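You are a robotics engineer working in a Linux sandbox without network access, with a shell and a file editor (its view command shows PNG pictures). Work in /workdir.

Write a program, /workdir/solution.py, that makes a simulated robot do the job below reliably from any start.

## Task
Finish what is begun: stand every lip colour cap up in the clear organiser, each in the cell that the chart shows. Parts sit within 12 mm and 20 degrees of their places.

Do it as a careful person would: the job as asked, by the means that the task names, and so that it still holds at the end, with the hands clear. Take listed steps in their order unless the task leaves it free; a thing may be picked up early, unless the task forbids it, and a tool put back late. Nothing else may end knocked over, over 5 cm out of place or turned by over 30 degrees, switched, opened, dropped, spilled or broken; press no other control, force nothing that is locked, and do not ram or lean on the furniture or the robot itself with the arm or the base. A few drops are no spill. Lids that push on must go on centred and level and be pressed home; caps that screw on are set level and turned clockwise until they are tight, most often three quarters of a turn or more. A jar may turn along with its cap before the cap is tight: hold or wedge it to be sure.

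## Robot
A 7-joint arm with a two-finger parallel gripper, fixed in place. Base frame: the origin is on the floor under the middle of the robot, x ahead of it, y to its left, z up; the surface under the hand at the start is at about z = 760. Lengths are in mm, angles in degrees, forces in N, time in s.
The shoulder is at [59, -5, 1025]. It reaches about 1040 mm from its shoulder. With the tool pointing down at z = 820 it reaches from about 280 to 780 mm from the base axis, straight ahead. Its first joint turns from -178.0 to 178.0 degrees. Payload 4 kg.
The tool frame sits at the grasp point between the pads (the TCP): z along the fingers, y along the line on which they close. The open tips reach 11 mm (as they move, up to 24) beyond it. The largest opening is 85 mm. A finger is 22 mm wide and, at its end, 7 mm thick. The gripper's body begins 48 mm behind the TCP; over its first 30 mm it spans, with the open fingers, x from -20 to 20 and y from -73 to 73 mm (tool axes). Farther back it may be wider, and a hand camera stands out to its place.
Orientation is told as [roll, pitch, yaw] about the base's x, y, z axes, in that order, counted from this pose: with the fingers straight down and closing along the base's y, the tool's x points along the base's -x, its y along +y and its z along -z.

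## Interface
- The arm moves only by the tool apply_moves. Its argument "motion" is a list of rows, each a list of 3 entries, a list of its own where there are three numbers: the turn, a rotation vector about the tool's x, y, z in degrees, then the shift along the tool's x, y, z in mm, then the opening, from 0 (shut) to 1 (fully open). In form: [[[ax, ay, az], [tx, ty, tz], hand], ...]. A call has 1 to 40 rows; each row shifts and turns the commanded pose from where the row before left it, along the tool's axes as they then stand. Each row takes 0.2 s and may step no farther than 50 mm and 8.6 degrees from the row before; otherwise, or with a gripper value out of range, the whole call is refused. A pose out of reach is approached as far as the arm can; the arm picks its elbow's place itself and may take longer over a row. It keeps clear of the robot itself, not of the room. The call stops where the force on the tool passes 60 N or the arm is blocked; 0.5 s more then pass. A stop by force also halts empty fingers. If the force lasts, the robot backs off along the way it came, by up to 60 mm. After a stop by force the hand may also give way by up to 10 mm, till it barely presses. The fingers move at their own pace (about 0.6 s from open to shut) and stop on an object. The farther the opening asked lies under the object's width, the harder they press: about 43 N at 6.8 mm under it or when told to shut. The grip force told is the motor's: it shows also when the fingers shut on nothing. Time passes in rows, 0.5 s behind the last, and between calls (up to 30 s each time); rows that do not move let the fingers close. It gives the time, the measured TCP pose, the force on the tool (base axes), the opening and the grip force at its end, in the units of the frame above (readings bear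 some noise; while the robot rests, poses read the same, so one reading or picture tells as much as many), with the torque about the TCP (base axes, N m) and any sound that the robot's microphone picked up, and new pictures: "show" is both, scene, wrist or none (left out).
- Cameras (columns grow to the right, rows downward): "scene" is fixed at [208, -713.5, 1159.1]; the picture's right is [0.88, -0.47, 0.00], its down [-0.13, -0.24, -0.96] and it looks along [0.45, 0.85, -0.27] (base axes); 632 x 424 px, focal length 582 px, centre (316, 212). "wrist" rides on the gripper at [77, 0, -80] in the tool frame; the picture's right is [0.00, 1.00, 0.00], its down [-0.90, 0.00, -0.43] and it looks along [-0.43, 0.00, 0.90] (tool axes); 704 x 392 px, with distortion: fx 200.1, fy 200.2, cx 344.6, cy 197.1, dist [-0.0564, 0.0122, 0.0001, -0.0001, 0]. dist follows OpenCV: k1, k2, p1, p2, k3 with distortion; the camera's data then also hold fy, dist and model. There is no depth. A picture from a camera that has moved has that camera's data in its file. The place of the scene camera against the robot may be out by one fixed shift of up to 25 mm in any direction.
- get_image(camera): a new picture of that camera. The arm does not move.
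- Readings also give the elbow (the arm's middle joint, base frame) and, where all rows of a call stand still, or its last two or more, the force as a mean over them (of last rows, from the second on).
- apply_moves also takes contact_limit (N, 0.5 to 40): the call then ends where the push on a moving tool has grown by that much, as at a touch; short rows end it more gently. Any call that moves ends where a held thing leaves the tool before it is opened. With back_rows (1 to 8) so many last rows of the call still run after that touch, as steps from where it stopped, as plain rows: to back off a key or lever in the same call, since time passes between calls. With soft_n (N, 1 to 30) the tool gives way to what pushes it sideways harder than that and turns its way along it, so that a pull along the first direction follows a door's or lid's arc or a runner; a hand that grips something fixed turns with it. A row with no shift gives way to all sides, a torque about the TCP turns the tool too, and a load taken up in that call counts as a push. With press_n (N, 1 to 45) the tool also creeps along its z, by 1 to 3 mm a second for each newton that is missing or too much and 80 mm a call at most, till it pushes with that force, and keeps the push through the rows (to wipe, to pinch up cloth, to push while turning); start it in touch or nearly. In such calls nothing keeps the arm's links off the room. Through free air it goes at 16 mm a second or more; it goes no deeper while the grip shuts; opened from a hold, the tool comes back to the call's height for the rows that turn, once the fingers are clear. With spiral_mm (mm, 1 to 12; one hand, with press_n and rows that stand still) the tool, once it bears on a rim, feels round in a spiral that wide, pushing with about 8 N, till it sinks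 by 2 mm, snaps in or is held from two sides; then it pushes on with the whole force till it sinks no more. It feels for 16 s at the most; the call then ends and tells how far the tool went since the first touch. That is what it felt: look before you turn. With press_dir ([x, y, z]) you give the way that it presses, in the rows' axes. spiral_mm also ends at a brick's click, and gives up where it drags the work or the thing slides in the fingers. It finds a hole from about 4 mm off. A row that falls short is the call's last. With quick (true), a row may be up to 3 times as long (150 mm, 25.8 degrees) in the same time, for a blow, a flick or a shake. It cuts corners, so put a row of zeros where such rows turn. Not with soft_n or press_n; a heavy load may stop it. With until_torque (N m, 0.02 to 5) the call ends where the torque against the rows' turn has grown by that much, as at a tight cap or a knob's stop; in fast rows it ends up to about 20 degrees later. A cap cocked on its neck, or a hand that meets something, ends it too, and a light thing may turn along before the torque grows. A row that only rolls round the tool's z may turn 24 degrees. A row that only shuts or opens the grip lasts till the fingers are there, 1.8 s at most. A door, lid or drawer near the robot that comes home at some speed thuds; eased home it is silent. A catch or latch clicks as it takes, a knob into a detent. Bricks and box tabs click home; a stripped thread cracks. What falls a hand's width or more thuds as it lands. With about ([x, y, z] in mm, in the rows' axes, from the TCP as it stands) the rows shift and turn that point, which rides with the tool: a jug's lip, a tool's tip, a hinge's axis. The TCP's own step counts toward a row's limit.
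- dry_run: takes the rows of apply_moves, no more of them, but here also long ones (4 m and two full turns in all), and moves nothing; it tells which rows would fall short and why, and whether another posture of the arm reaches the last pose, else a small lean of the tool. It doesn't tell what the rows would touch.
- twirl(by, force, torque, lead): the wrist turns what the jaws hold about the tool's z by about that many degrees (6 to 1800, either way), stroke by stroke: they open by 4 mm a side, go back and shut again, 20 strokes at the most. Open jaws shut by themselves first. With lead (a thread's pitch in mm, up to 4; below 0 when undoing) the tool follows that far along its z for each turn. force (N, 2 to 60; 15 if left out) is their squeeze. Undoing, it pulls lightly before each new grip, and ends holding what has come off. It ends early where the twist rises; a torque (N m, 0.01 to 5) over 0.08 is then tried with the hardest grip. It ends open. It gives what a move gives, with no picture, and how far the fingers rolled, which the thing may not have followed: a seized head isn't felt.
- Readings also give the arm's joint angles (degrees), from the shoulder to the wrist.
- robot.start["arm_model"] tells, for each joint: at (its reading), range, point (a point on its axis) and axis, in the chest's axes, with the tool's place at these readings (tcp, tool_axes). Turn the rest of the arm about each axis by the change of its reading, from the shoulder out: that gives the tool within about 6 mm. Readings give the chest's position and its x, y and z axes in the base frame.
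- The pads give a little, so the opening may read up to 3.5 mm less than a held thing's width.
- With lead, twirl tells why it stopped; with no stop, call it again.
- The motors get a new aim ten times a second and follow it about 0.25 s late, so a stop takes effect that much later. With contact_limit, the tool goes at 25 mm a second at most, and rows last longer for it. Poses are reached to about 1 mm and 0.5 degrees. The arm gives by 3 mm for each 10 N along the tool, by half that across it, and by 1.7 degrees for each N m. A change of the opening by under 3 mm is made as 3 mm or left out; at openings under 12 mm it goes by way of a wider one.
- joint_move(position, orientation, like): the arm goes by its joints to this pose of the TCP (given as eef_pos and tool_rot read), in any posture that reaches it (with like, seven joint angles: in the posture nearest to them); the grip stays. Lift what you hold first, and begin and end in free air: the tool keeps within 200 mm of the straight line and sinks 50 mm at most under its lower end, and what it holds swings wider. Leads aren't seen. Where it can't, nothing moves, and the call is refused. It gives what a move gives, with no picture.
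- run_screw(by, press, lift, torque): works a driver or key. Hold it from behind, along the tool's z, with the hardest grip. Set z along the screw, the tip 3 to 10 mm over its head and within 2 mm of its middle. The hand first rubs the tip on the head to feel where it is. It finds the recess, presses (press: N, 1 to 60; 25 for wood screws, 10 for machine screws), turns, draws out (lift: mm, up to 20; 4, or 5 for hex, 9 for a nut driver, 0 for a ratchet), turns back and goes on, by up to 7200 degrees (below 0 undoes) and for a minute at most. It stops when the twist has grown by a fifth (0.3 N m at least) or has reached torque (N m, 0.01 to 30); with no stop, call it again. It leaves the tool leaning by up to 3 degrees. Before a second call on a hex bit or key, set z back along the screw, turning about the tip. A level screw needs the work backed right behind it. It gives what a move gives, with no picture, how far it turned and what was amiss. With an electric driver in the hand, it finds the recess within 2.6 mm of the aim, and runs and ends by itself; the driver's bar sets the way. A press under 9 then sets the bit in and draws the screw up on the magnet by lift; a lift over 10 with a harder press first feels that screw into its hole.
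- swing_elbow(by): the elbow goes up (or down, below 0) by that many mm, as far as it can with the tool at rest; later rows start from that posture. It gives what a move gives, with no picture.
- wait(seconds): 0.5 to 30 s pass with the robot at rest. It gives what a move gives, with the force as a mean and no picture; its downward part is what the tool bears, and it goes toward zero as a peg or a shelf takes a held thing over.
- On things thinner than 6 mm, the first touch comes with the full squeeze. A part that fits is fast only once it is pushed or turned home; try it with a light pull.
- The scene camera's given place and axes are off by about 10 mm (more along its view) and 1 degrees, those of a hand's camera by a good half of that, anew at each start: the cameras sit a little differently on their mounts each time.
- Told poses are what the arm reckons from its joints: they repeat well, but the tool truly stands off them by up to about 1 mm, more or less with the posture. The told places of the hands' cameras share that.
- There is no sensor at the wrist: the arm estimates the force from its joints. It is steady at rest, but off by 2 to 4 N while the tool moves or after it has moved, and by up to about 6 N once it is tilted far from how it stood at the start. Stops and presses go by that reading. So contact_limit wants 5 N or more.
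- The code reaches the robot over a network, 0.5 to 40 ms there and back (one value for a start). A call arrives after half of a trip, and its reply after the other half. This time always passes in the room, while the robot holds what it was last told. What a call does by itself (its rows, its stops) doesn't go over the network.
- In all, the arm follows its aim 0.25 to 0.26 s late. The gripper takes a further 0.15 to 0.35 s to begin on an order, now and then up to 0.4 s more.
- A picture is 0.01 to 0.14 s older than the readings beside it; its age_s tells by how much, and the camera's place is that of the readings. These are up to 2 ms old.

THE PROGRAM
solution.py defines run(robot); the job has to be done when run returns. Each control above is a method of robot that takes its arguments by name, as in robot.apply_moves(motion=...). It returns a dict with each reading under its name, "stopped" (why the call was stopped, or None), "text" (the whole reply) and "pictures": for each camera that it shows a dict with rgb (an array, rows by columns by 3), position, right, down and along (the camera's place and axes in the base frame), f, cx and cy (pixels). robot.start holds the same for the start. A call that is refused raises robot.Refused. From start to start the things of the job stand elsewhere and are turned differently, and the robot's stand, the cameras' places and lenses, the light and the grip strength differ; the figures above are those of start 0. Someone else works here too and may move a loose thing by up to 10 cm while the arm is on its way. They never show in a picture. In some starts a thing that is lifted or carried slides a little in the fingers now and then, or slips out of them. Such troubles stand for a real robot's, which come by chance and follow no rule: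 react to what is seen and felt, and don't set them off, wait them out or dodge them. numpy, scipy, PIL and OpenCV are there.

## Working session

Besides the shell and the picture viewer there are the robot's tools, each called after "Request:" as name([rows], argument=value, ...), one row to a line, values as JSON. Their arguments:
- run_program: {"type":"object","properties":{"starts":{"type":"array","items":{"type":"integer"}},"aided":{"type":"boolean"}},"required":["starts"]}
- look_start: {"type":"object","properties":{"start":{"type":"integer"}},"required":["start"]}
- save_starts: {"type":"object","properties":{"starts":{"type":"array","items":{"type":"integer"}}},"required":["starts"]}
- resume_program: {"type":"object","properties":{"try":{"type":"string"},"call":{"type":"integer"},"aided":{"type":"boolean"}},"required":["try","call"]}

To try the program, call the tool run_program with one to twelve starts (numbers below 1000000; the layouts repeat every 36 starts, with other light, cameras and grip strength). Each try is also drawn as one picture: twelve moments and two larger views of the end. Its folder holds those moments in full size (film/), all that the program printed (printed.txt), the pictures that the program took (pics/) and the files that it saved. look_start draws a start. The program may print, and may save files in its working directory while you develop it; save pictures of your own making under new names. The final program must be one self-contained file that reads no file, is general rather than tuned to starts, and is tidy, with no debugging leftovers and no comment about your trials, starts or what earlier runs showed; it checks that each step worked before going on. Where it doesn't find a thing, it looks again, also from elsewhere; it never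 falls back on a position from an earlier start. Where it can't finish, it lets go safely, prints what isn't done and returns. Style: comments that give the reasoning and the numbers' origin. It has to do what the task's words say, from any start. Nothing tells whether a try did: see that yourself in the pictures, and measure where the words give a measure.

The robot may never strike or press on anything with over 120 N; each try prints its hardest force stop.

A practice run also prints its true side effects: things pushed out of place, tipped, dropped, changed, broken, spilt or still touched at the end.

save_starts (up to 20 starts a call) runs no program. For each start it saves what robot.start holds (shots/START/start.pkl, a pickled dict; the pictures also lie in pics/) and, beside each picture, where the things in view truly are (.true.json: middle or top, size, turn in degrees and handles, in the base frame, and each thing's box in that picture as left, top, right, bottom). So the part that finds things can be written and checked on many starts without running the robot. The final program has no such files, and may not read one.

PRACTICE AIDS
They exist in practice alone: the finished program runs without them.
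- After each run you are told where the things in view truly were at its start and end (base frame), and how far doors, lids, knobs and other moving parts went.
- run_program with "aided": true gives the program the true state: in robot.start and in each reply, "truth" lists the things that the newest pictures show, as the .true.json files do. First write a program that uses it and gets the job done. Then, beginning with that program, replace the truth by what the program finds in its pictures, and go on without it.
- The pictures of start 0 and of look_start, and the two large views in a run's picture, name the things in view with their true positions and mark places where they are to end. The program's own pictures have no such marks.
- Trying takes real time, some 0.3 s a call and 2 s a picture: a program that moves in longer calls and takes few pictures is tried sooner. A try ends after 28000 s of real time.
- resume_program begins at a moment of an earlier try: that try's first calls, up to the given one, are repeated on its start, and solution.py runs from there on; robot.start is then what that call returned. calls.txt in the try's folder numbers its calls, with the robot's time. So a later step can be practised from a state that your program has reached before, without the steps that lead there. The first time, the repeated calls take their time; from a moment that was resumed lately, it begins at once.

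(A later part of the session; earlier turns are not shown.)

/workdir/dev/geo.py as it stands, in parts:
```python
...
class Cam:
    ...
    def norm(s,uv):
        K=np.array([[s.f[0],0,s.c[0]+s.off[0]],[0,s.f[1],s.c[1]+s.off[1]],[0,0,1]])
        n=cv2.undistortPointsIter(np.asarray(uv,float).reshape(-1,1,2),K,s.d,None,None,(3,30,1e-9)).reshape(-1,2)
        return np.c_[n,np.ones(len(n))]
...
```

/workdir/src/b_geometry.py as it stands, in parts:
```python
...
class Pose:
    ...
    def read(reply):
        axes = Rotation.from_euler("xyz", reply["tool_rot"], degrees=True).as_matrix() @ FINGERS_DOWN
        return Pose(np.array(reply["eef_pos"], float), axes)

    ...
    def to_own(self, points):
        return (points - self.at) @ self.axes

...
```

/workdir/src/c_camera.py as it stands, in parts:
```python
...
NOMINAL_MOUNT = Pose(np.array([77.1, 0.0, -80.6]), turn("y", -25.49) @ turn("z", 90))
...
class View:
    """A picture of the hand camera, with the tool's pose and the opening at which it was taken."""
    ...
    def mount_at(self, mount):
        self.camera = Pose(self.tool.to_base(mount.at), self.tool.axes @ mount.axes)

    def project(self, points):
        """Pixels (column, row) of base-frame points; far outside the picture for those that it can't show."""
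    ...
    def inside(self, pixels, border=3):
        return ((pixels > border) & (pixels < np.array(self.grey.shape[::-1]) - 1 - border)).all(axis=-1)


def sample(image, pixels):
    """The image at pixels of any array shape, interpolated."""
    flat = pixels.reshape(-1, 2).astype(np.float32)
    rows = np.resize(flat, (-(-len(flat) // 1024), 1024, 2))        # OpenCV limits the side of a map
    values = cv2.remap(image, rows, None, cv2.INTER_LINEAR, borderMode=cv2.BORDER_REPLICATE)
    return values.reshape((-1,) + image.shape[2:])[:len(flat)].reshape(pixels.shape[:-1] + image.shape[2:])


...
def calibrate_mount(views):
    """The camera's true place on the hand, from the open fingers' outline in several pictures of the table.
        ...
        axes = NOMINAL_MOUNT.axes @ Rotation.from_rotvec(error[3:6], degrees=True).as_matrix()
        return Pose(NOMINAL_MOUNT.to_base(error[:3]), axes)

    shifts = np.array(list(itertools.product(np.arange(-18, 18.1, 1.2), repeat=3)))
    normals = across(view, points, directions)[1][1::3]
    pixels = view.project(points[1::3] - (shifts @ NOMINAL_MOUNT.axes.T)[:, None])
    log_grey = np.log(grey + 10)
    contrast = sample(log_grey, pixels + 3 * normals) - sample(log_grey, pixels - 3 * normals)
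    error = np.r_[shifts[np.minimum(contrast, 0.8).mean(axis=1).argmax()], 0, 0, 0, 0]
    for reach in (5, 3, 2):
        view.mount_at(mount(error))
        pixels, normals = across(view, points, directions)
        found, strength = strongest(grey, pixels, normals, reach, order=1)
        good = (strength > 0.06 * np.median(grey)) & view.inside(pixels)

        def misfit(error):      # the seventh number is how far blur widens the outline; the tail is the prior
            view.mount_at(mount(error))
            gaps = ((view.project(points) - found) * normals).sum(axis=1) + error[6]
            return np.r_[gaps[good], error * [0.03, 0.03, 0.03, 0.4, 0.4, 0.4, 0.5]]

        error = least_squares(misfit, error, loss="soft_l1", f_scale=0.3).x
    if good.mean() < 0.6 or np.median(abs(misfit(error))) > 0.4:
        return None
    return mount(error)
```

Request:
run_program(starts=[38,43,47,50,51,64,66,69,70,72], aided=true)

```text
start 38: the program ran to its end; ended at 23 s after 10 calls; force stops 0; side effects: none; picture: runs/011_start38/film.png
truly, at the start (base frame, mm): clear lipstick organiser middle [723.0, 60.0, 791.0], turned -91.0 degrees; black lipstick middle [513.0, 134.0, 770.0], turned -154.0 degrees; pale pink lemon-print lip gloss middle [611.0, 59.0, 769.0], turned 76.0 degrees; lilac-cap lip gloss middle [619.0, -67.0, 769.0], turned 22.0 degrees; peach lemon-print lip gloss middle [699.0, -91.0, 769.0], turned -97.0 degrees; square pink lipstick middle [625.0, -122.0, 771.0], turned -102.0 degrees; gold-cap lip gloss middle [792.0, -123.0, 768.0], turned -83.0 degrees; crusted cream lip oil middle [683.0, 281.0, 768.0], turned 81.0 degrees; silver-cap lip gloss middle [638.0, -18.0, 768.0], turned 24.0 degrees; purple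 lip cream middle [554.0, -33.0, 768.0], turned 6.0 degrees; coral and pink lip tint middle [620.0, 115.0, 768.0], turned -161.0 degrees; flower-cap lip gloss middle [606.0, 101.0, 767.0], turned 15.0 degrees; red-striped lip tint middle [631.0, -46.0, 769.0], turned 24.0 degrees; crusted white lip tint middle [687.0, 262.0, 766.0], turned 82.0 degrees; clear pink lip gloss middle [709.0, -44.0, 768.0], turned -96.0 degrees; short pink black-cap lip gloss middle [672.0, 224.0, 768.0], turned 83.0 degrees
truly, at the end (base frame, mm): clear lipstick organiser middle [723.0, 60.0, 791.0], turned -91.0 degrees; black lipstick middle [513.0, 134.0, 770.0], turned -154.0 degrees; pale pink lemon-print lip gloss middle [611.0, 59.0, 769.0], turned 76.0 degrees; lilac-cap lip gloss middle [619.0, -67.0, 769.0], turned 22.0 degrees; peach lemon-print lip gloss middle [699.0, -91.0, 769.0], turned -97.0 degrees; square pink lipstick middle [625.0, -122.0, 771.0], turned -102.0 degrees; gold-cap lip gloss middle [792.0, -123.0, 768.0], turned -83.0 degrees; crusted cream lip oil middle [683.0, 281.0, 768.0], turned 81.0 degrees; silver-cap lip gloss middle [638.0, -18.0, 768.0], turned 24.0 degrees; purple lip cream middle [554.0, -33.0, 768.0], turned 6.0 degrees; coral and pink lip tint middle [620.0, 115.0, 768.0], turned -161.0 degrees; flower-cap lip gloss middle [606.0, 101.0, 767.0], turned 15.0 degrees; red-striped lip tint middle [631.0, -46.0, 769.0], turned 24.0 degrees; crusted white lip tint middle [687.0, 262.0, 766.0], turned 82.0 degrees; clear pink lip gloss middle [709.0, -44.0, 768.0], turned -96.0 degrees; short pink black-cap lip gloss middle [672.0, 224.0, 768.0], turned 83.0 degrees

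start 43: the program ran to its end; ended at 23 s after 10 calls; force stops 0; side effects: none; picture: runs/011_start43/film.png
truly, at the start (base frame, mm): clear lipstick organiser middle [735.0, -92.0, 791.0], turned -90.0 degrees; black lipstick middle [519.0, -52.0, 770.0], turned -170.0 degrees; pale pink lemon-print lip gloss middle [611.0, -91.0, 769.0], turned 76.0 degrees; lilac-cap lip gloss middle [619.0, -217.0, 769.0], turned 23.0 degrees; peach lemon-print lip gloss middle [699.0, -240.0, 769.0], turned -97.0 degrees; square pink lipstick middle [590.0, -283.0, 771.0], turned -103.0 degrees; gold-cap lip gloss middle [801.0, -273.0, 768.0], turned -91.0 degrees; crusted cream lip oil middle [689.0, 132.0, 768.0], turned 80.0 degrees; silver-cap lip gloss middle [638.0, -168.0, 768.0], turned 24.0 degrees; purple lip cream middle [547.0, -190.0, 768.0], turned 0.0 degrees; coral and pink lip tint middle [620.0, -35.0, 768.0], turned -161.0 degrees; flower-cap lip gloss middle [606.0, -48.0, 767.0], turned 16.0 degrees; red-striped lip tint middle [631.0, -195.0, 769.0], turned 24.0 degrees; crusted white lip tint middle [687.0, 112.0, 766.0], turned 82.0 degrees; clear pink lip gloss middle [709.0, -194.0, 768.0], turned -96.0 degrees; short pink black-cap lip gloss middle [672.0, 75.0, 768.0], turned 83.0 degrees
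truly, at the end (base frame, mm): clear lipstick organiser middle [735.0, -92.0, 791.0], turned -90.0 degrees; black lipstick middle [519.0, -52.0, 770.0], turned -170.0 degrees; pale pink lemon-print lip gloss middle [611.0, -91.0, 769.0], turned 76.0 degrees; lilac-cap lip gloss middle [619.0, -217.0, 769.0], turned 23.0 degrees; peach lemon-print lip gloss middle [699.0, -240.0, 769.0], turned -97.0 degrees; square pink lipstick middle [590.0, -283.0, 771.0], turned -103.0 degrees; gold-cap lip gloss middle [801.0, -273.0, 768.0], turned -91.0 degrees; crusted cream lip oil middle [689.0, 132.0, 768.0], turned 80.0 degrees; silver-cap lip gloss middle [638.0, -168.0, 768.0], turned 24.0 degrees; purple lip cream middle [547.0, -190.0, 768.0], turned 0.0 degrees; coral and pink lip tint middle [620.0, -35.0, 768.0], turned -161.0 degrees; flower-cap lip gloss middle [606.0, -48.0, 767.0], turned 16.0 degrees; red-striped lip tint middle [631.0, -195.0, 769.0], turned 24.0 degrees; crusted white lip tint middle [687.0, 112.0, 766.0], turned 82.0 degrees; clear pink lip gloss middle [709.0, -194.0, 768.0], turned -96.0 degrees; short pink black-cap lip gloss middle [672.0, 75.0, 768.0], turned 83.0 degrees

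start 47: the program ran to its end; ended at 23 s after 10 calls; force stops 0; side effects: none; picture: runs/011_start47/film.png
truly, at the start (base frame, mm): clear lipstick organiser middle [713.0, -38.0, 791.0], turned -92.0 degrees; black lipstick middle [543.0, 23.0, 770.0], turned 180.0 degrees; pale pink lemon-print lip gloss middle [611.0, -41.0, 769.0], turned 76.0 degrees; lilac-cap lip gloss middle [517.0, -91.0, 769.0], turned 40.0 degrees; peach lemon-print lip gloss middle [698.0, -191.0, 769.0], turned -97.0 degrees; square pink lipstick middle [630.0, -229.0, 771.0], turned -107.0 degrees; gold-cap lip gloss middle [735.0, -250.0, 768.0], turned -85.0 degrees; crusted cream lip oil middle [683.0, 181.0, 768.0], turned 81.0 degrees; silver-cap lip gloss middle [638.0, -118.0, 768.0], turned 24.0 degrees; purple lip cream middle [572.0, -128.0, 768.0], turned -6.0 degrees; coral and pink lip tint middle [620.0, 15.0, 768.0], turned -161.0 degrees; flower-cap lip gloss middle [606.0, 1.0, 767.0], turned 15.0 degrees; red-striped lip tint middle [631.0, -146.0, 769.0], turned 24.0 degrees; crusted white lip tint middle [687.0, 162.0, 766.0], turned 82.0 degrees; clear pink lip gloss middle [709.0, -144.0, 768.0], turned -96.0 degrees; short pink black-cap lip gloss middle [672.0, 124.0, 768.0], turned 83.0 degrees
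truly, at the end (base frame, mm): clear lipstick organiser middle [713.0, -38.0, 791.0], turned -92.0 degrees; black lipstick middle [543.0, 23.0, 770.0], turned 180.0 degrees; pale pink lemon-print lip gloss middle [611.0, -41.0, 769.0], turned 76.0 degrees; lilac-cap lip gloss middle [517.0, -91.0, 769.0], turned 40.0 degrees; peach lemon-print lip gloss middle [698.0, -191.0, 769.0], turned -97.0 degrees; square pink lipstick middle [630.0, -229.0, 771.0], turned -107.0 degrees; gold-cap lip gloss middle [735.0, -250.0, 768.0], turned -85.0 degrees; crusted cream lip oil middle [683.0, 181.0, 768.0], turned 81.0 degrees; silver-cap lip gloss middle [638.0, -118.0, 768.0], turned 24.0 degrees; purple lip cream middle [572.0, -128.0, 768.0], turned -6.0 degrees; coral and pink lip tint middle [620.0, 15.0, 768.0], turned -161.0 degrees; flower-cap lip gloss middle [606.0, 1.0, 767.0], turned 15.0 degrees; red-striped lip tint middle [631.0, -146.0, 769.0], turned 24.0 degrees; crusted white lip tint middle [687.0, 162.0, 766.0], turned 82.0 degrees; clear pink lip gloss middle [709.0, -144.0, 768.0], turned -96.0 degrees; short pink black-cap lip gloss middle [672.0, 124.0, 768.0], turned 83.0 degrees

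start 50: the program ran to its end; ended at 23 s after 10 calls; force stops 0; side effects: none; picture: runs/011_start50/film.png
truly, at the start (base frame, mm): clear lipstick organiser middle [697.0, -36.0, 791.0], turned -91.0 degrees; black lipstick middle [516.0, 43.0, 770.0], turned -161.0 degrees; pale pink lemon-print lip gloss middle [611.0, -41.0, 769.0], turned 76.0 degrees; lilac-cap lip gloss middle [625.0, -223.0, 769.0], turned 13.0 degrees; peach lemon-print lip gloss middle [698.0, -191.0, 769.0], turned -97.0 degrees; square pink lipstick middle [671.0, -207.0, 771.0], turned -98.0 degrees; gold-cap lip gloss middle [688.0, -255.0, 768.0], turned -85.0 degrees; crusted cream lip oil middle [683.0, 181.0, 768.0], turned 81.0 degrees; silver-cap lip gloss middle [638.0, -118.0, 768.0], turned 24.0 degrees; purple lip cream middle [557.0, -127.0, 768.0], turned -9.0 degrees; coral and pink lip tint middle [620.0, 15.0, 768.0], turned -161.0 degrees; flower-cap lip gloss middle [606.0, 1.0, 767.0], turned 15.0 degrees; red-striped lip tint middle [631.0, -146.0, 769.0], turned 24.0 degrees; crusted white lip tint middle [576.0, 171.0, 766.0], turned 96.0 degrees; clear pink lip gloss middle [709.0, -144.0, 768.0], turned -96.0 degrees; short pink black-cap lip gloss middle [562.0, 100.0, 768.0], turned 82.0 degrees
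truly, at the end (base frame, mm): clear lipstick organiser middle [697.0, -36.0, 791.0], turned -91.0 degrees; black lipstick middle [516.0, 43.0, 770.0], turned -161.0 degrees; pale pink lemon-print lip gloss middle [611.0, -41.0, 769.0], turned 76.0 degrees; lilac-cap lip gloss middle [625.0, -223.0, 769.0], turned 13.0 degrees; peach lemon-print lip gloss middle [698.0, -191.0, 769.0], turned -97.0 degrees; square pink lipstick middle [671.0, -207.0, 771.0], turned -98.0 degrees; gold-cap lip gloss middle [688.0, -255.0, 768.0], turned -85.0 degrees; crusted cream lip oil middle [683.0, 181.0, 768.0], turned 81.0 degrees; silver-cap lip gloss middle [638.0, -118.0, 768.0], turned 24.0 degrees; purple lip cream middle [557.0, -127.0, 768.0], turned -9.0 degrees; coral and pink lip tint middle [620.0, 15.0, 768.0], turned -161.0 degrees; flower-cap lip gloss middle [606.0, 1.0, 767.0], turned 15.0 degrees; red-striped lip tint middle [631.0, -146.0, 769.0], turned 24.0 degrees; crusted white lip tint middle [576.0, 171.0, 766.0], turned 96.0 degrees; clear pink lip gloss middle [709.0, -144.0, 768.0], turned -96.0 degrees; short pink black-cap lip gloss middle [562.0, 100.0, 768.0], turned 82.0 degrees

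start 51: the program ran to its end; ended at 23 s after 10 calls; force stops 0; side effects: none; picture: runs/011_start51/film.png
truly, at the start (base frame, mm): clear lipstick organiser middle [697.0, 64.0, 791.0], turned -91.0 degrees; black lipstick middle [524.0, 93.0, 770.0], turned -172.0 degrees; pale pink lemon-print lip gloss middle [611.0, 59.0, 769.0], turned 76.0 degrees; lilac-cap lip gloss middle [607.0, -120.0, 769.0], turned 1.0 degrees; peach lemon-print lip gloss middle [699.0, -91.0, 769.0], turned -97.0 degrees; square pink lipstick middle [803.0, -114.0, 771.0], turned -92.0 degrees; gold-cap lip gloss middle [721.0, -162.0, 768.0], turned -85.0 degrees; crusted cream lip oil middle [683.0, 281.0, 768.0], turned 81.0 degrees; silver-cap lip gloss middle [638.0, -18.0, 768.0], turned 24.0 degrees; purple lip cream middle [578.0, -44.0, 768.0], turned -1.0 degrees; coral and pink lip tint middle [620.0, 115.0, 768.0], turned -161.0 degrees; flower-cap lip gloss middle [578.0, 124.0, 767.0], turned 16.0 degrees; red-striped lip tint middle [631.0, -46.0, 769.0], turned 24.0 degrees; crusted white lip tint middle [687.0, 262.0, 766.0], turned 82.0 degrees; clear pink lip gloss middle [709.0, -44.0, 768.0], turned -96.0 degrees; short pink black-cap lip gloss middle [672.0, 224.0, 768.0], turned 83.0 degrees
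truly, at the end (base frame, mm): clear lipstick organiser middle [697.0, 64.0, 791.0], turned -91.0 degrees; black lipstick middle [524.0, 93.0, 770.0], turned -172.0 degrees; pale pink lemon-print lip gloss middle [611.0, 59.0, 769.0], turned 76.0 degrees; lilac-cap lip gloss middle [607.0, -120.0, 769.0], turned 1.0 degrees; peach lemon-print lip gloss middle [699.0, -91.0, 769.0], turned -97.0 degrees; square pink lipstick middle [803.0, -114.0, 771.0], turned -92.0 degrees; gold-cap lip gloss middle [721.0, -162.0, 768.0], turned -85.0 degrees; crusted cream lip oil middle [683.0, 281.0, 768.0], turned 81.0 degrees; silver-cap lip gloss middle [638.0, -18.0, 768.0], turned 24.0 degrees; purple lip cream middle [578.0, -44.0, 768.0], turned -1.0 degrees; coral and pink lip tint middle [620.0, 115.0, 768.0], turned -161.0 degrees; flower-cap lip gloss middle [578.0, 124.0, 767.0], turned 16.0 degrees; red-striped lip tint middle [631.0, -46.0, 769.0], turned 24.0 degrees; crusted white lip tint middle [687.0, 262.0, 766.0], turned 82.0 degrees; clear pink lip gloss middle [709.0, -44.0, 768.0], turned -96.0 degrees; short pink black-cap lip gloss middle [672.0, 224.0, 768.0], turned 83.0 degrees

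start 64: the program ran to its end; ended at 23 s after 10 calls; force stops 0; side effects: none; picture: runs/011_start64/film.png
truly, at the start (base frame, mm): clear lipstick organiser middle [697.0, -86.0, 791.0], turned -91.0 degrees; black lipstick middle [503.0, -89.0, 770.0], turned -145.0 degrees; pale pink lemon-print lip gloss middle [611.0, -91.0, 769.0], turned 76.0 degrees; lilac-cap lip gloss middle [619.0, -217.0, 769.0], turned 22.0 degrees; peach lemon-print lip gloss middle [698.0, -241.0, 769.0], turned -97.0 degrees; square pink lipstick middle [723.0, -286.0, 771.0], turned -78.0 degrees; gold-cap lip gloss middle [597.0, -308.0, 768.0], turned -81.0 degrees; crusted cream lip oil middle [683.0, 131.0, 768.0], turned 81.0 degrees; silver-cap lip gloss middle [638.0, -168.0, 768.0], turned 24.0 degrees; purple lip cream middle [581.0, -173.0, 768.0], turned -13.0 degrees; coral and pink lip tint middle [620.0, -35.0, 768.0], turned -161.0 degrees; flower-cap lip gloss middle [572.0, -26.0, 767.0], turned 19.0 degrees; red-striped lip tint middle [631.0, -196.0, 769.0], turned 24.0 degrees; crusted white lip tint middle [687.0, 112.0, 766.0], turned 82.0 degrees; clear pink lip gloss middle [709.0, -194.0, 768.0], turned -96.0 degrees; short pink black-cap lip gloss middle [672.0, 74.0, 768.0], turned 83.0 degrees
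truly, at the end (base frame, mm): clear lipstick organiser middle [697.0, -86.0, 791.0], turned -91.0 degrees; black lipstick middle [503.0, -89.0, 770.0], turned -145.0 degrees; pale pink lemon-print lip gloss middle [611.0, -91.0, 769.0], turned 76.0 degrees; lilac-cap lip gloss middle [619.0, -217.0, 769.0], turned 22.0 degrees; peach lemon-print lip gloss middle [698.0, -241.0, 769.0], turned -97.0 degrees; square pink lipstick middle [723.0, -286.0, 771.0], turned -78.0 degrees; gold-cap lip gloss middle [597.0, -308.0, 768.0], turned -81.0 degrees; crusted cream lip oil middle [683.0, 131.0, 768.0], turned 81.0 degrees; silver-cap lip gloss middle [638.0, -168.0, 768.0], turned 24.0 degrees; purple lip cream middle [581.0, -173.0, 768.0], turned -13.0 degrees; coral and pink lip tint middle [620.0, -35.0, 768.0], turned -161.0 degrees; flower-cap lip gloss middle [572.0, -26.0, 767.0], turned 19.0 degrees; red-striped lip tint middle [631.0, -196.0, 769.0], turned 24.0 degrees; crusted white lip tint middle [687.0, 112.0, 766.0], turned 82.0 degrees; clear pink lip gloss middle [709.0, -194.0, 768.0], turned -96.0 degrees; short pink black-cap lip gloss middle [672.0, 74.0, 768.0], turned 83.0 degrees

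start 66: the program ran to its end; ended at 24 s after 10 calls; force stops 0; side effects: none; picture: runs/011_start66/film.png
truly, at the start (base frame, mm): clear lipstick organiser middle [747.0, 14.0, 791.0], turned -91.0 degrees; black lipstick middle [565.0, 9.0, 770.0], turned -170.0 degrees; pale pink lemon-print lip gloss middle [661.0, 9.0, 769.0], turned 76.0 degrees; lilac-cap lip gloss middle [669.0, -117.0, 769.0], turned 22.0 degrees; peach lemon-print lip gloss middle [838.0, -163.0, 769.0], turned -114.0 degrees; square pink lipstick middle [721.0, -157.0, 771.0], turned -98.0 degrees; gold-cap lip gloss middle [698.0, -193.0, 768.0], turned -109.0 degrees; crusted cream lip oil middle [733.0, 231.0, 768.0], turned 81.0 degrees; silver-cap lip gloss middle [688.0, -68.0, 768.0], turned 24.0 degrees; purple lip cream middle [618.0, -127.0, 768.0], turned -2.0 degrees; coral and pink lip tint middle [670.0, 65.0, 768.0], turned -161.0 degrees; flower-cap lip gloss middle [656.0, 51.0, 767.0], turned 15.0 degrees; red-striped lip tint middle [681.0, -96.0, 769.0], turned 24.0 degrees; crusted white lip tint middle [737.0, 212.0, 766.0], turned 82.0 degrees; clear pink lip gloss middle [759.0, -94.0, 768.0], turned -96.0 degrees; short pink black-cap lip gloss middle [722.0, 174.0, 768.0], turned 83.0 degrees
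truly, at the end (base frame, mm): clear lipstick organiser middle [747.0, 14.0, 791.0], turned -91.0 degrees; black lipstick middle [565.0, 9.0, 770.0], turned -170.0 degrees; pale pink lemon-print lip gloss middle [661.0, 9.0, 769.0], turned 76.0 degrees; lilac-cap lip gloss middle [669.0, -117.0, 769.0], turned 22.0 degrees; peach lemon-print lip gloss middle [838.0, -163.0, 769.0], turned -114.0 degrees; square pink lipstick middle [721.0, -157.0, 771.0], turned -98.0 degrees; gold-cap lip gloss middle [698.0, -193.0, 768.0], turned -109.0 degrees; crusted cream lip oil middle [733.0, 231.0, 768.0], turned 81.0 degrees; silver-cap lip gloss middle [688.0, -68.0, 768.0], turned 24.0 degrees; purple lip cream middle [618.0, -127.0, 768.0], turned -2.0 degrees; coral and pink lip tint middle [670.0, 65.0, 768.0], turned -161.0 degrees; flower-cap lip gloss middle [656.0, 51.0, 767.0], turned 15.0 degrees; red-striped lip tint middle [681.0, -96.0, 769.0], turned 24.0 degrees; crusted white lip tint middle [737.0, 212.0, 766.0], turned 82.0 degrees; clear pink lip gloss middle [759.0, -94.0, 768.0], turned -96.0 degrees; short pink black-cap lip gloss middle [722.0, 174.0, 768.0], turned 83.0 degrees

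start 69: the program ran to its end; ended at 27 s after 10 calls; force stops 0; side effects: none; picture: runs/011_start69/film.png
truly, at the start (base frame, mm): clear lipstick organiser middle [697.0, 14.0, 791.0], turned -91.0 degrees; black lipstick middle [556.0, 107.0, 770.0], turned -157.0 degrees; pale pink lemon-print lip gloss middle [611.0, 9.0, 769.0], turned 76.0 degrees; lilac-cap lip gloss middle [621.0, -140.0, 769.0], turned 16.0 degrees; peach lemon-print lip gloss middle [698.0, -141.0, 769.0], turned -97.0 degrees; square pink lipstick middle [671.0, -157.0, 771.0], turned -98.0 degrees; gold-cap lip gloss middle [705.0, -207.0, 768.0], turned -81.0 degrees; crusted cream lip oil middle [546.0, 228.0, 768.0], turned 119.0 degrees; silver-cap lip gloss middle [638.0, -68.0, 768.0], turned 24.0 degrees; purple lip cream middle [531.0, -72.0, 768.0], turned -35.0 degrees; coral and pink lip tint middle [620.0, 65.0, 768.0], turned -161.0 degrees; flower-cap lip gloss middle [606.0, 51.0, 767.0], turned 15.0 degrees; red-striped lip tint middle [631.0, -96.0, 769.0], turned 24.0 degrees; crusted white lip tint middle [687.0, 212.0, 766.0], turned 82.0 degrees; clear pink lip gloss middle [709.0, -94.0, 768.0], turned -96.0 degrees; short pink black-cap lip gloss middle [672.0, 174.0, 768.0], turned 83.0 degrees
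truly, at the end (base frame, mm): clear lipstick organiser middle [697.0, 14.0, 791.0], turned -91.0 degrees; black lipstick middle [556.0, 107.0, 770.0], turned -157.0 degrees; pale pink lemon-print lip gloss middle [611.0, 9.0, 769.0], turned 76.0 degrees; lilac-cap lip gloss middle [621.0, -140.0, 769.0], turned 16.0 degrees; peach lemon-print lip gloss middle [698.0, -141.0, 769.0], turned -97.0 degrees; square pink lipstick middle [671.0, -157.0, 771.0], turned -98.0 degrees; gold-cap lip gloss middle [705.0, -207.0, 768.0], turned -81.0 degrees; crusted cream lip oil middle [546.0, 228.0, 768.0], turned 119.0 degrees; silver-cap lip gloss middle [638.0, -68.0, 768.0], turned 24.0 degrees; purple lip cream middle [531.0, -72.0, 768.0], turned -35.0 degrees; coral and pink lip tint middle [620.0, 65.0, 768.0], turned -161.0 degrees; flower-cap lip gloss middle [606.0, 51.0, 767.0], turned 15.0 degrees; red-striped lip tint middle [631.0, -96.0, 769.0], turned 24.0 degrees; crusted white lip tint middle [687.0, 212.0, 766.0], turned 82.0 degrees; clear pink lip gloss middle [709.0, -94.0, 768.0], turned -96.0 degrees; short pink black-cap lip gloss middle [672.0, 174.0, 768.0], turned 83.0 degrees

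start 70: the program ran to its end; ended at 27 s after 10 calls; force stops 0; side effects: none; picture: runs/011_start70/film.png
truly, at the start (base frame, mm): clear lipstick organiser middle [757.0, -90.0, 791.0], turned -91.0 degrees; black lipstick middle [531.0, -44.0, 770.0], turned -176.0 degrees; pale pink lemon-print lip gloss middle [611.0, -91.0, 769.0], turned 76.0 degrees; lilac-cap lip gloss middle [619.0, -217.0, 769.0], turned 22.0 degrees; peach lemon-print lip gloss middle [732.0, -244.0, 769.0], turned -95.0 degrees; square pink lipstick middle [715.0, -301.0, 771.0], turned -82.0 degrees; gold-cap lip gloss middle [606.0, -298.0, 768.0], turned -102.0 degrees; crusted cream lip oil middle [683.0, 131.0, 768.0], turned 81.0 degrees; silver-cap lip gloss middle [638.0, -168.0, 768.0], turned 24.0 degrees; purple lip cream middle [544.0, -190.0, 768.0], turned -15.0 degrees; coral and pink lip tint middle [620.0, -35.0, 768.0], turned -161.0 degrees; flower-cap lip gloss middle [606.0, -49.0, 767.0], turned 15.0 degrees; red-striped lip tint middle [631.0, -196.0, 769.0], turned 24.0 degrees; crusted white lip tint middle [687.0, 112.0, 766.0], turned 82.0 degrees; clear pink lip gloss middle [709.0, -194.0, 768.0], turned -96.0 degrees; short pink black-cap lip gloss middle [672.0, 74.0, 768.0], turned 83.0 degrees
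truly, at the end (base frame, mm): clear lipstick organiser middle [757.0, -90.0, 791.0], turned -91.0 degrees; black lipstick middle [531.0, -44.0, 770.0], turned -176.0 degrees; pale pink lemon-print lip gloss middle [611.0, -91.0, 769.0], turned 76.0 degrees; lilac-cap lip gloss middle [619.0, -217.0, 769.0], turned 22.0 degrees; peach lemon-print lip gloss middle [732.0, -244.0, 769.0], turned -95.0 degrees; square pink lipstick middle [715.0, -301.0, 771.0], turned -82.0 degrees; gold-cap lip gloss middle [606.0, -298.0, 768.0], turned -102.0 degrees; crusted cream lip oil middle [683.0, 131.0, 768.0], turned 81.0 degrees; silver-cap lip gloss middle [638.0, -168.0, 768.0], turned 24.0 degrees; purple lip cream middle [544.0, -190.0, 768.0], turned -15.0 degrees; coral and pink lip tint middle [620.0, -35.0, 768.0], turned -161.0 degrees; flower-cap lip gloss middle [606.0, -49.0, 767.0], turned 15.0 degrees; red-striped lip tint middle [631.0, -196.0, 769.0], turned 24.0 degrees; crusted white lip tint middle [687.0, 112.0, 766.0], turned 82.0 degrees; clear pink lip gloss middle [709.0, -194.0, 768.0], turned -96.0 degrees; short pink black-cap lip gloss middle [672.0, 74.0, 768.0], turned 83.0 degrees

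start 72: the program ran to its end; ended at 23 s after 10 calls; force stops 0; side effects: none; picture: runs/011_start72/film.png
truly, at the start (base frame, mm): clear lipstick organiser middle [527.0, 24.0, 791.0], turned -90.0 degrees; black lipstick middle [618.0, 35.0, 770.0], turned -166.0 degrees; pale pink lemon-print lip gloss middle [661.0, -41.0, 769.0], turned 76.0 degrees; lilac-cap lip gloss middle [669.0, -167.0, 769.0], turned 22.0 degrees; peach lemon-print lip gloss middle [849.0, -190.0, 769.0], turned -119.0 degrees; square pink lipstick middle [771.0, -102.0, 771.0], turned -122.0 degrees; gold-cap lip gloss middle [811.0, -258.0, 768.0], turned -80.0 degrees; crusted cream lip oil middle [733.0, 181.0, 768.0], turned 81.0 degrees; silver-cap lip gloss middle [688.0, -118.0, 768.0], turned 24.0 degrees; purple lip cream middle [584.0, -141.0, 768.0], turned -45.0 degrees; coral and pink lip tint middle [670.0, 15.0, 768.0], turned -161.0 degrees; flower-cap lip gloss middle [656.0, 1.0, 767.0], turned 15.0 degrees; red-striped lip tint middle [681.0, -146.0, 769.0], turned 24.0 degrees; crusted white lip tint middle [737.0, 162.0, 766.0], turned 82.0 degrees; clear pink lip gloss middle [783.0, -44.0, 768.0], turned -103.0 degrees; short pink black-cap lip gloss middle [722.0, 124.0, 768.0], turned 83.0 degrees
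truly, at the end (base frame, mm): clear lipstick organiser middle [527.0, 24.0, 791.0], turned -90.0 degrees; black lipstick middle [618.0, 35.0, 770.0], turned -166.0 degrees; pale pink lemon-print lip gloss middle [661.0, -41.0, 769.0], turned 76.0 degrees; lilac-cap lip gloss middle [669.0, -167.0, 769.0], turned 22.0 degrees; peach lemon-print lip gloss middle [849.0, -190.0, 769.0], turned -119.0 degrees; square pink lipstick middle [771.0, -102.0, 771.0], turned -122.0 degrees; gold-cap lip gloss middle [811.0, -258.0, 768.0], turned -80.0 degrees; crusted cream lip oil middle [733.0, 181.0, 768.0], turned 81.0 degrees; silver-cap lip gloss middle [688.0, -118.0, 768.0], turned 24.0 degrees; purple lip cream middle [584.0, -141.0, 768.0], turned -45.0 degrees; coral and pink lip tint middle [670.0, 15.0, 768.0], turned -161.0 degrees; flower-cap lip gloss middle [656.0, 1.0, 767.0], turned 15.0 degrees; red-striped lip tint middle [681.0, -146.0, 769.0], turned 24.0 degrees; crusted white lip tint middle [737.0, 162.0, 766.0], turned 82.0 degrees; clear pink lip gloss middle [783.0, -44.0, 768.0], turned -103.0 degrees; short pink black-cap lip gloss middle [722.0, 124.0, 768.0], turned 83.0 degrees
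```

```bash
cd /workdir; cat > dev/lib.py <<'E'
import glob,pickle,time,json,os,sys
_src=''.join(open(f).read()+'\n\n' for f in sorted(glob.glob('/workdir/src/[a-z]_*.py')))
open('/tmp/all_src.py','w').write(_src); exec(compile(_src,'/tmp/all_src.py','exec'),globals())
np.set_printoptions(suppress=True,precision=2,linewidth=200)
SURVEYS=sorted(glob.glob('/workdir/runs/01[01]_*')); OLD=sorted(glob.glob('/workdir/runs/00[45]_*'))
def load(d,name='log.pkl'):
    L=pickle.load(open(d+'/'+name,'rb'))
    V=[View(r['pictures']['wrist'],Pose.read(r),r['grip_width'],NOMINAL_MOUNT) for r in L[1:] if 'wrist' in r['pictures']]
    V=[v for v in V if v.opening>80 and v.tool.axes[2,2]<-.9 and v.tool.at[2]<1010]
    m=calibrate_mount(V)
    for v in V: v.mount_at(m)
    return V,m,L
def truth(d):
    L=pickle.load(open(d+'/log.pkl','rb'))
    if 'truth' in L[0]: return {t['name']:t for t in L[0]['truth']}
    s=int(d.split('start')[1])%36; th={}
    for c in('scene','wrist'):
        for t in json.load(open(f'/workdir/shots/{s}/pics/000_{c}.true.json'))['things']: th[t['name']]=t
    return th
def save(im,f='/tmp/a.png'): cv2.imwrite(f,np.clip(im,0,255).astype(np.uint8)[...,::-1] if im.ndim==3 else np.clip(im,0,255).astype(np.uint8))
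def tile(ims,cols):
    h=max(i.shape[0] for i in ims);w=max(i.shape[1] for i in ims)
    ims=[np.pad(i,((0,h-i.shape[0]+2),(0,w-i.shape[1]+2))+((0,0),)*(i.ndim-2)) for i in ims]; ims+= [ims[0]*0]*(-len(ims)%cols)
    return np.vstack([np.hstack(ims[i:i+cols]) for i in range(0,len(ims),cols)])
E
cat > /tmp/t.py <<'E'
exec(open('/workdir/dev/lib.py').read())
X=pickle.load(open('dev/fing.pkl','rb'))[1]; ims=[]
for d in OLD+SURVEYS:
    t=time.time(); V,m,L=load(d)
    e=np.r_[NOMINAL_MOUNT.to_own(m.at),Rotation.from_matrix(NOMINAL_MOUNT.axes.T@m.axes).as_rotvec(degrees=True)]
    k=d[9:]; print(k,len(V),e,(e-X[k][:6]) if k in X else '',round(time.time()-t,2), np.median(V[0].rgb[:200].reshape(-1,3),0))
    if d in SURVEYS:
        x,y=np.meshgrid(np.arange(980,300,-2.),np.arange(660,-460,-2.),indexing='ij'); P=np.stack([x,y,x*0+768],-1)
        best=np.full(x.shape,1e9); out=np.zeros(x.shape+(3,))
        for v in V:
            uv=v.project(P); dd=np.linalg.norm(P-v.camera.at,axis=-1)+1e4*~(v.inside(uv)&(uv[...,1]<235))
            s=dd<best; out[s]=sample(v.rgb,uv)[s]; best[s]=dd[s]
        ims.append(out*150/np.median(out))
save(tile(ims[:9],3))
E
python /tmp/t.py
```

```text
runs/004_start0 7 [-5.84 -1.86  5.72  0.17 -0.22  0.18] [-0.07  0.02  0.02 -0.01  0.03 -0.01] 0.44 [153. 153. 147.]
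runs/004_start4 7 [-3.67 -1.04  2.83 -0.05  0.72  0.43] [ 0.02 -0.03  0.03 -0.04 -0.01  0.  ] 0.24 [122. 130. 135.]
runs/005_start1 7 [-2.13  1.55  2.14 -0.41 -0.57  0.28] [ 0.01 -0.04  0.01 -0.03 -0.01  0.  ] 0.24 [95. 95. 93.]
runs/005_start18 7 [ 6.35 -3.19  5.55 -0.07 -0.1  -0.26] [ 0.    0.    0.01 -0.    0.01  0.  ] 0.23 [85. 86. 86.]
runs/005_start19 7 [ 9.04  2.85 -3.62 -0.5  -0.05 -0.68] [-0.   -0.02  0.03 -0.03 -0.   -0.  ] 0.25 [97. 95. 98.]
runs/005_start20 7 [ -2.19  -0.64 -11.32  -0.     0.04  -0.32] [ 0.01 -0.07  0.03 -0.05  0.    0.  ] 0.28 [111. 111. 108.]
runs/005_start26 7 [ 0.71  1.81 -5.94 -0.56 -0.4  -0.34] [ 0.02 -0.02  0.   -0.01 -0.    0.01] 0.26 [123. 129. 130.]
runs/005_start6 7 [ 1.14  0.26  4.98  0.5  -0.23 -0.16] [ 0.    0.01 -0.   -0.01 -0.   -0.  ] 0.25 [114. 113. 111.]
runs/010_start13 7 [ 2.43 -5.37  4.06 -0.6   0.12  0.31]  0.35 [67. 66. 61.]
runs/011_start38 7 [-1.49  2.82 -0.38  0.17  0.07  0.31]  0.29 [118. 119. 117.]
runs/011_start43 7 [-1.79 -1.44 -0.55 -0.28  0.11 -0.56]  0.3 [ 99. 101.  99.]
runs/011_start47 7 [-6.58  5.08 -5.55 -0.64 -0.18  0.68]  0.27 [118. 118. 116.]
runs/011_start50 7 [ 4.2   0.94 -0.61  0.2  -0.13  0.11]  0.28 [94. 95. 90.]
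runs/011_start51 7 [ 2.68 -0.26  7.18 -0.67 -0.11  0.35]  0.35 [112. 109. 103.]
runs/011_start64 7 [-0.8   2.63 -0.18  0.61 -0.21  0.89]  0.32 [113. 123. 127.]
runs/011_start66 7 [ 5.55 -4.33 -8.46  0.44  0.41  0.3 ]  0.29 [128. 129. 132.]
runs/011_start69 7 [ 3.88  5.98 -4.54 -0.14  0.26  0.08]  0.32 [108. 110. 105.]
runs/011_start70 7 [ 0.49  4.41 11.08  0.45 -0.18 -0.34]  0.34 [130. 124. 123.]Traceback (most recent call last):
  File "/tmp/t.py", line 4, in <module>
    t=time.time(); V,m,L=load(d)
                         ~~~~^^^
  File "<string>", line 11, in load
  File "/tmp/all_src.py", line 163, in mount_at
    self.camera = Pose(self.tool.to_base(mount.at), self.tool.axes @ mount.axes)
                                         ^^^^^^^^
AttributeError: 'NoneType' object has no attribute 'at'
```

View /tmp/a.png

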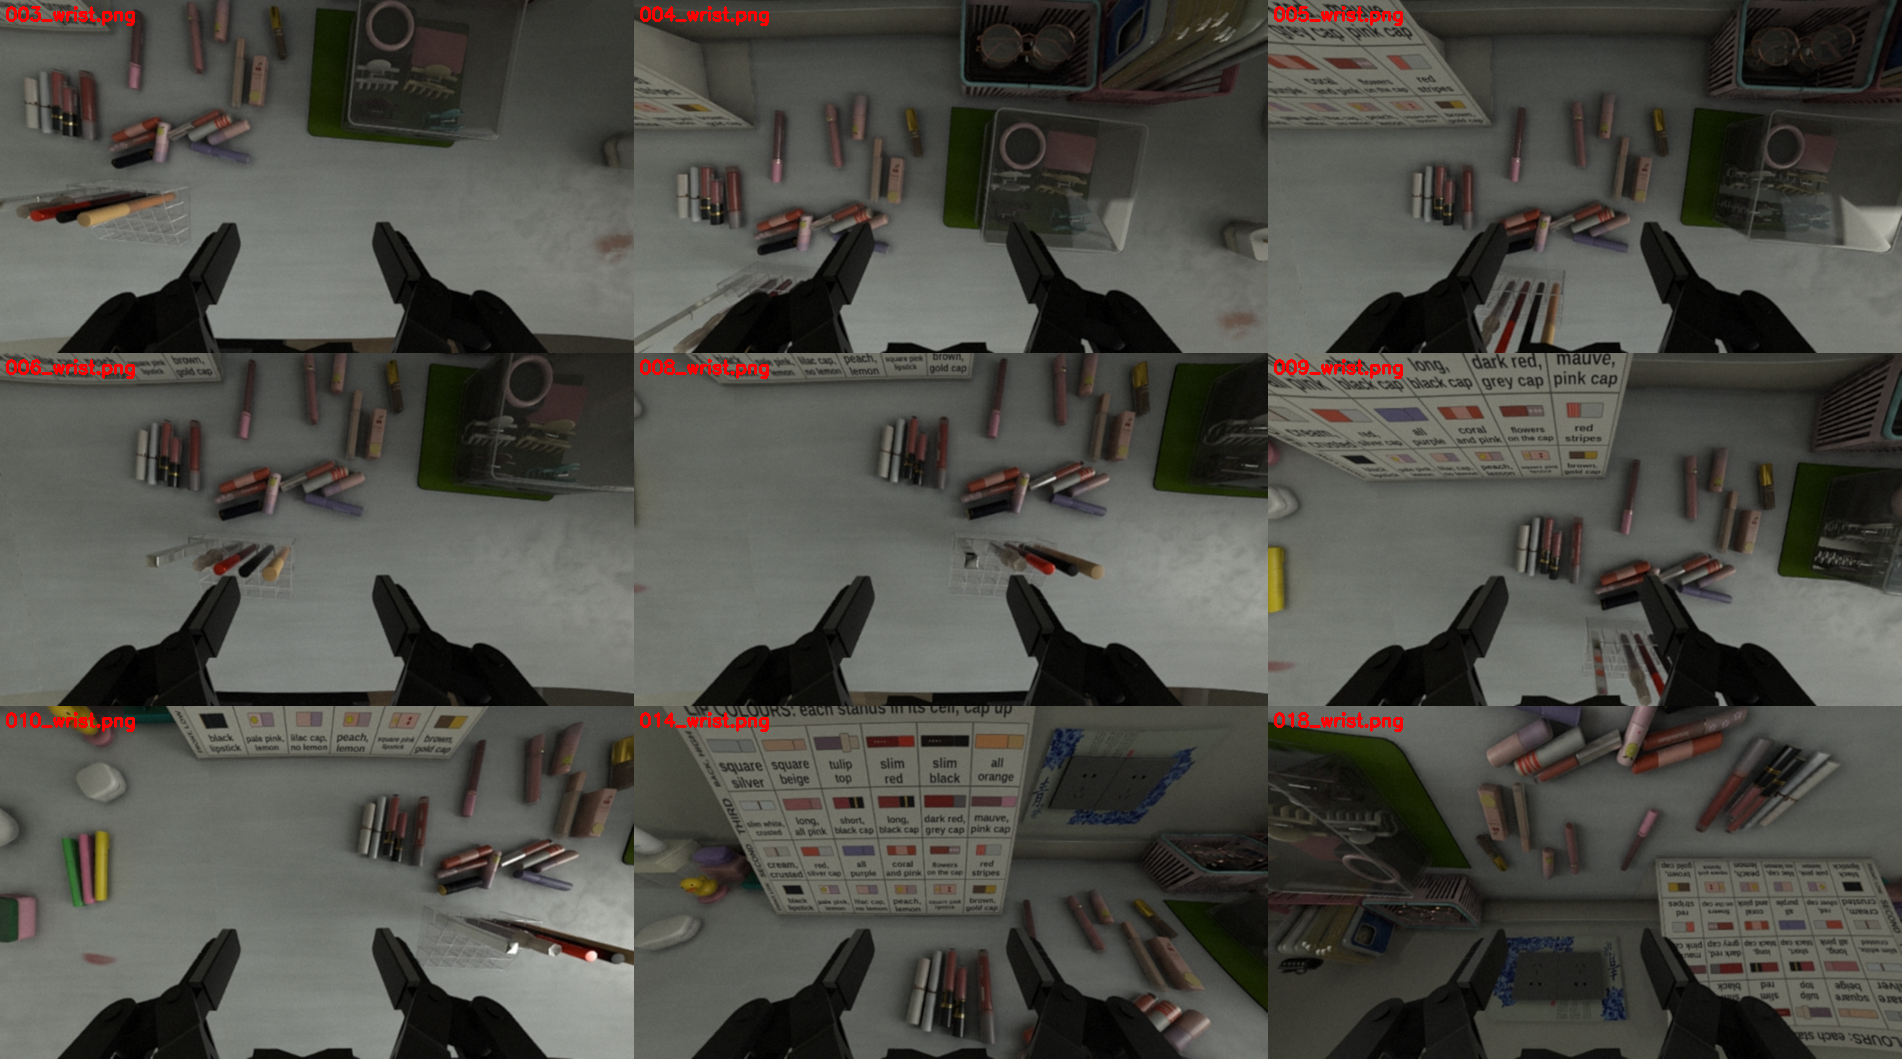

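```bash
cd /workdir; cat > /tmp/t2.py <<'E'
exec(open('/workdir/dev/lib.py').read())
s=open('src/c_camera.py').read().replace("    if good.mean() < 0.6","    print(error,good.mean(),np.median(abs(misfit(error)))); im=cv2.resize(grey,None,fx=2,fy=2)*1.5\n    for q in view.project(points): cv2.circle(im,(int(q[0]*2+1),int(q[1]*2+1)),1,255,-1)\n    save(im[380:])\n    if good.mean() < 0.6")
exec(s)
for d in SURVEYS[-4:]:
    try: load(d)
    except Exception as e: print(e)
E
python /tmp/t2.py
```

```text
[ 5.55 -4.33 -8.46  0.44  0.41  0.3   0.06] 0.9791666666666666 0.05132350264032372
[ 3.88  5.98 -4.54 -0.14  0.26  0.08 -0.01] 0.9930555555555556 0.059014231930266184
[ 0.49  4.41 11.08  0.45 -0.18 -0.34 -0.02] 0.8263888888888888 0.04730546757620601
[-6.35 -2.56 11.56 -0.44 -0.51 -0.09 -0.17] 0.5902777777777778 0.05708644383784836
'NoneType' object has no attribute 'at'
```

View /tmp/a.png

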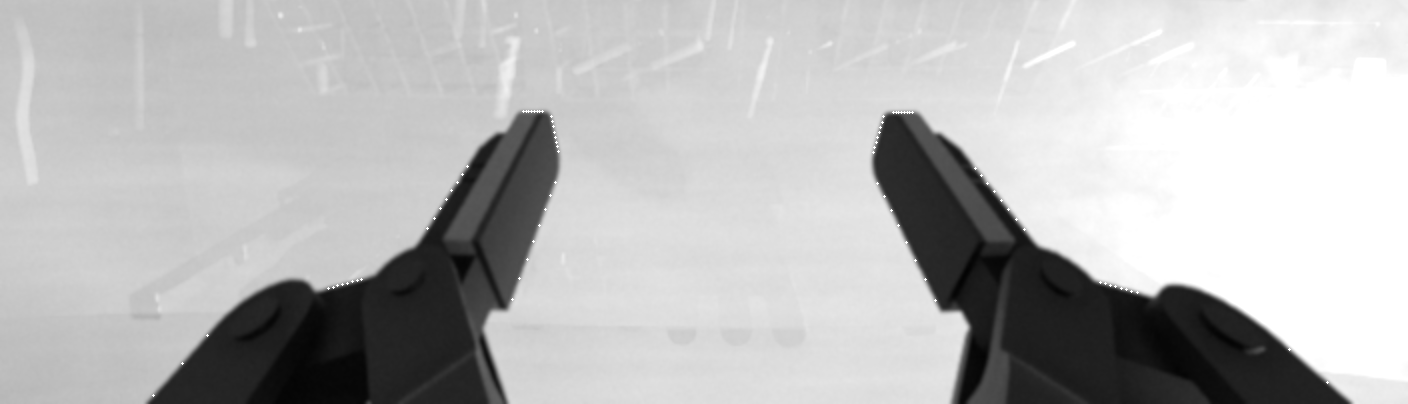

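```bash
cd /workdir; python - <<'E'
s=open('src/c_camera.py').read()
s=s.replace("""    error = np.r_[shifts[np.minimum(contrast, 0.8).mean(axis=1).argmax()], 0, 0, 0, 0]""","""    contrast = np.where(view.inside(pixels), np.minimum(contrast, 0.8), 0.4)       # the palm may be out of frame
    error = np.r_[shifts[contrast.mean(axis=1).argmax()], 0, 0, 0, 0]""")
s=s.replace("if good.mean() < 0.6 or","if good.sum() < max(50, 0.8 * view.inside(pixels).sum()) or")
open('src/c_camera.py','w').write(s)
E
python /tmp/t.py | tail -3
```

```text
runs/011_start69 7 [ 3.88  5.98 -4.54 -0.14  0.26  0.08]  0.35 [108. 110. 105.]
runs/011_start70 7 [ 0.49  4.41 11.08  0.45 -0.18 -0.34]  0.44 [130. 124. 123.]
runs/011_start72 7 [-6.35 -2.56 11.56 -0.44 -0.51 -0.09]  0.38 [120. 118. 109.]
```

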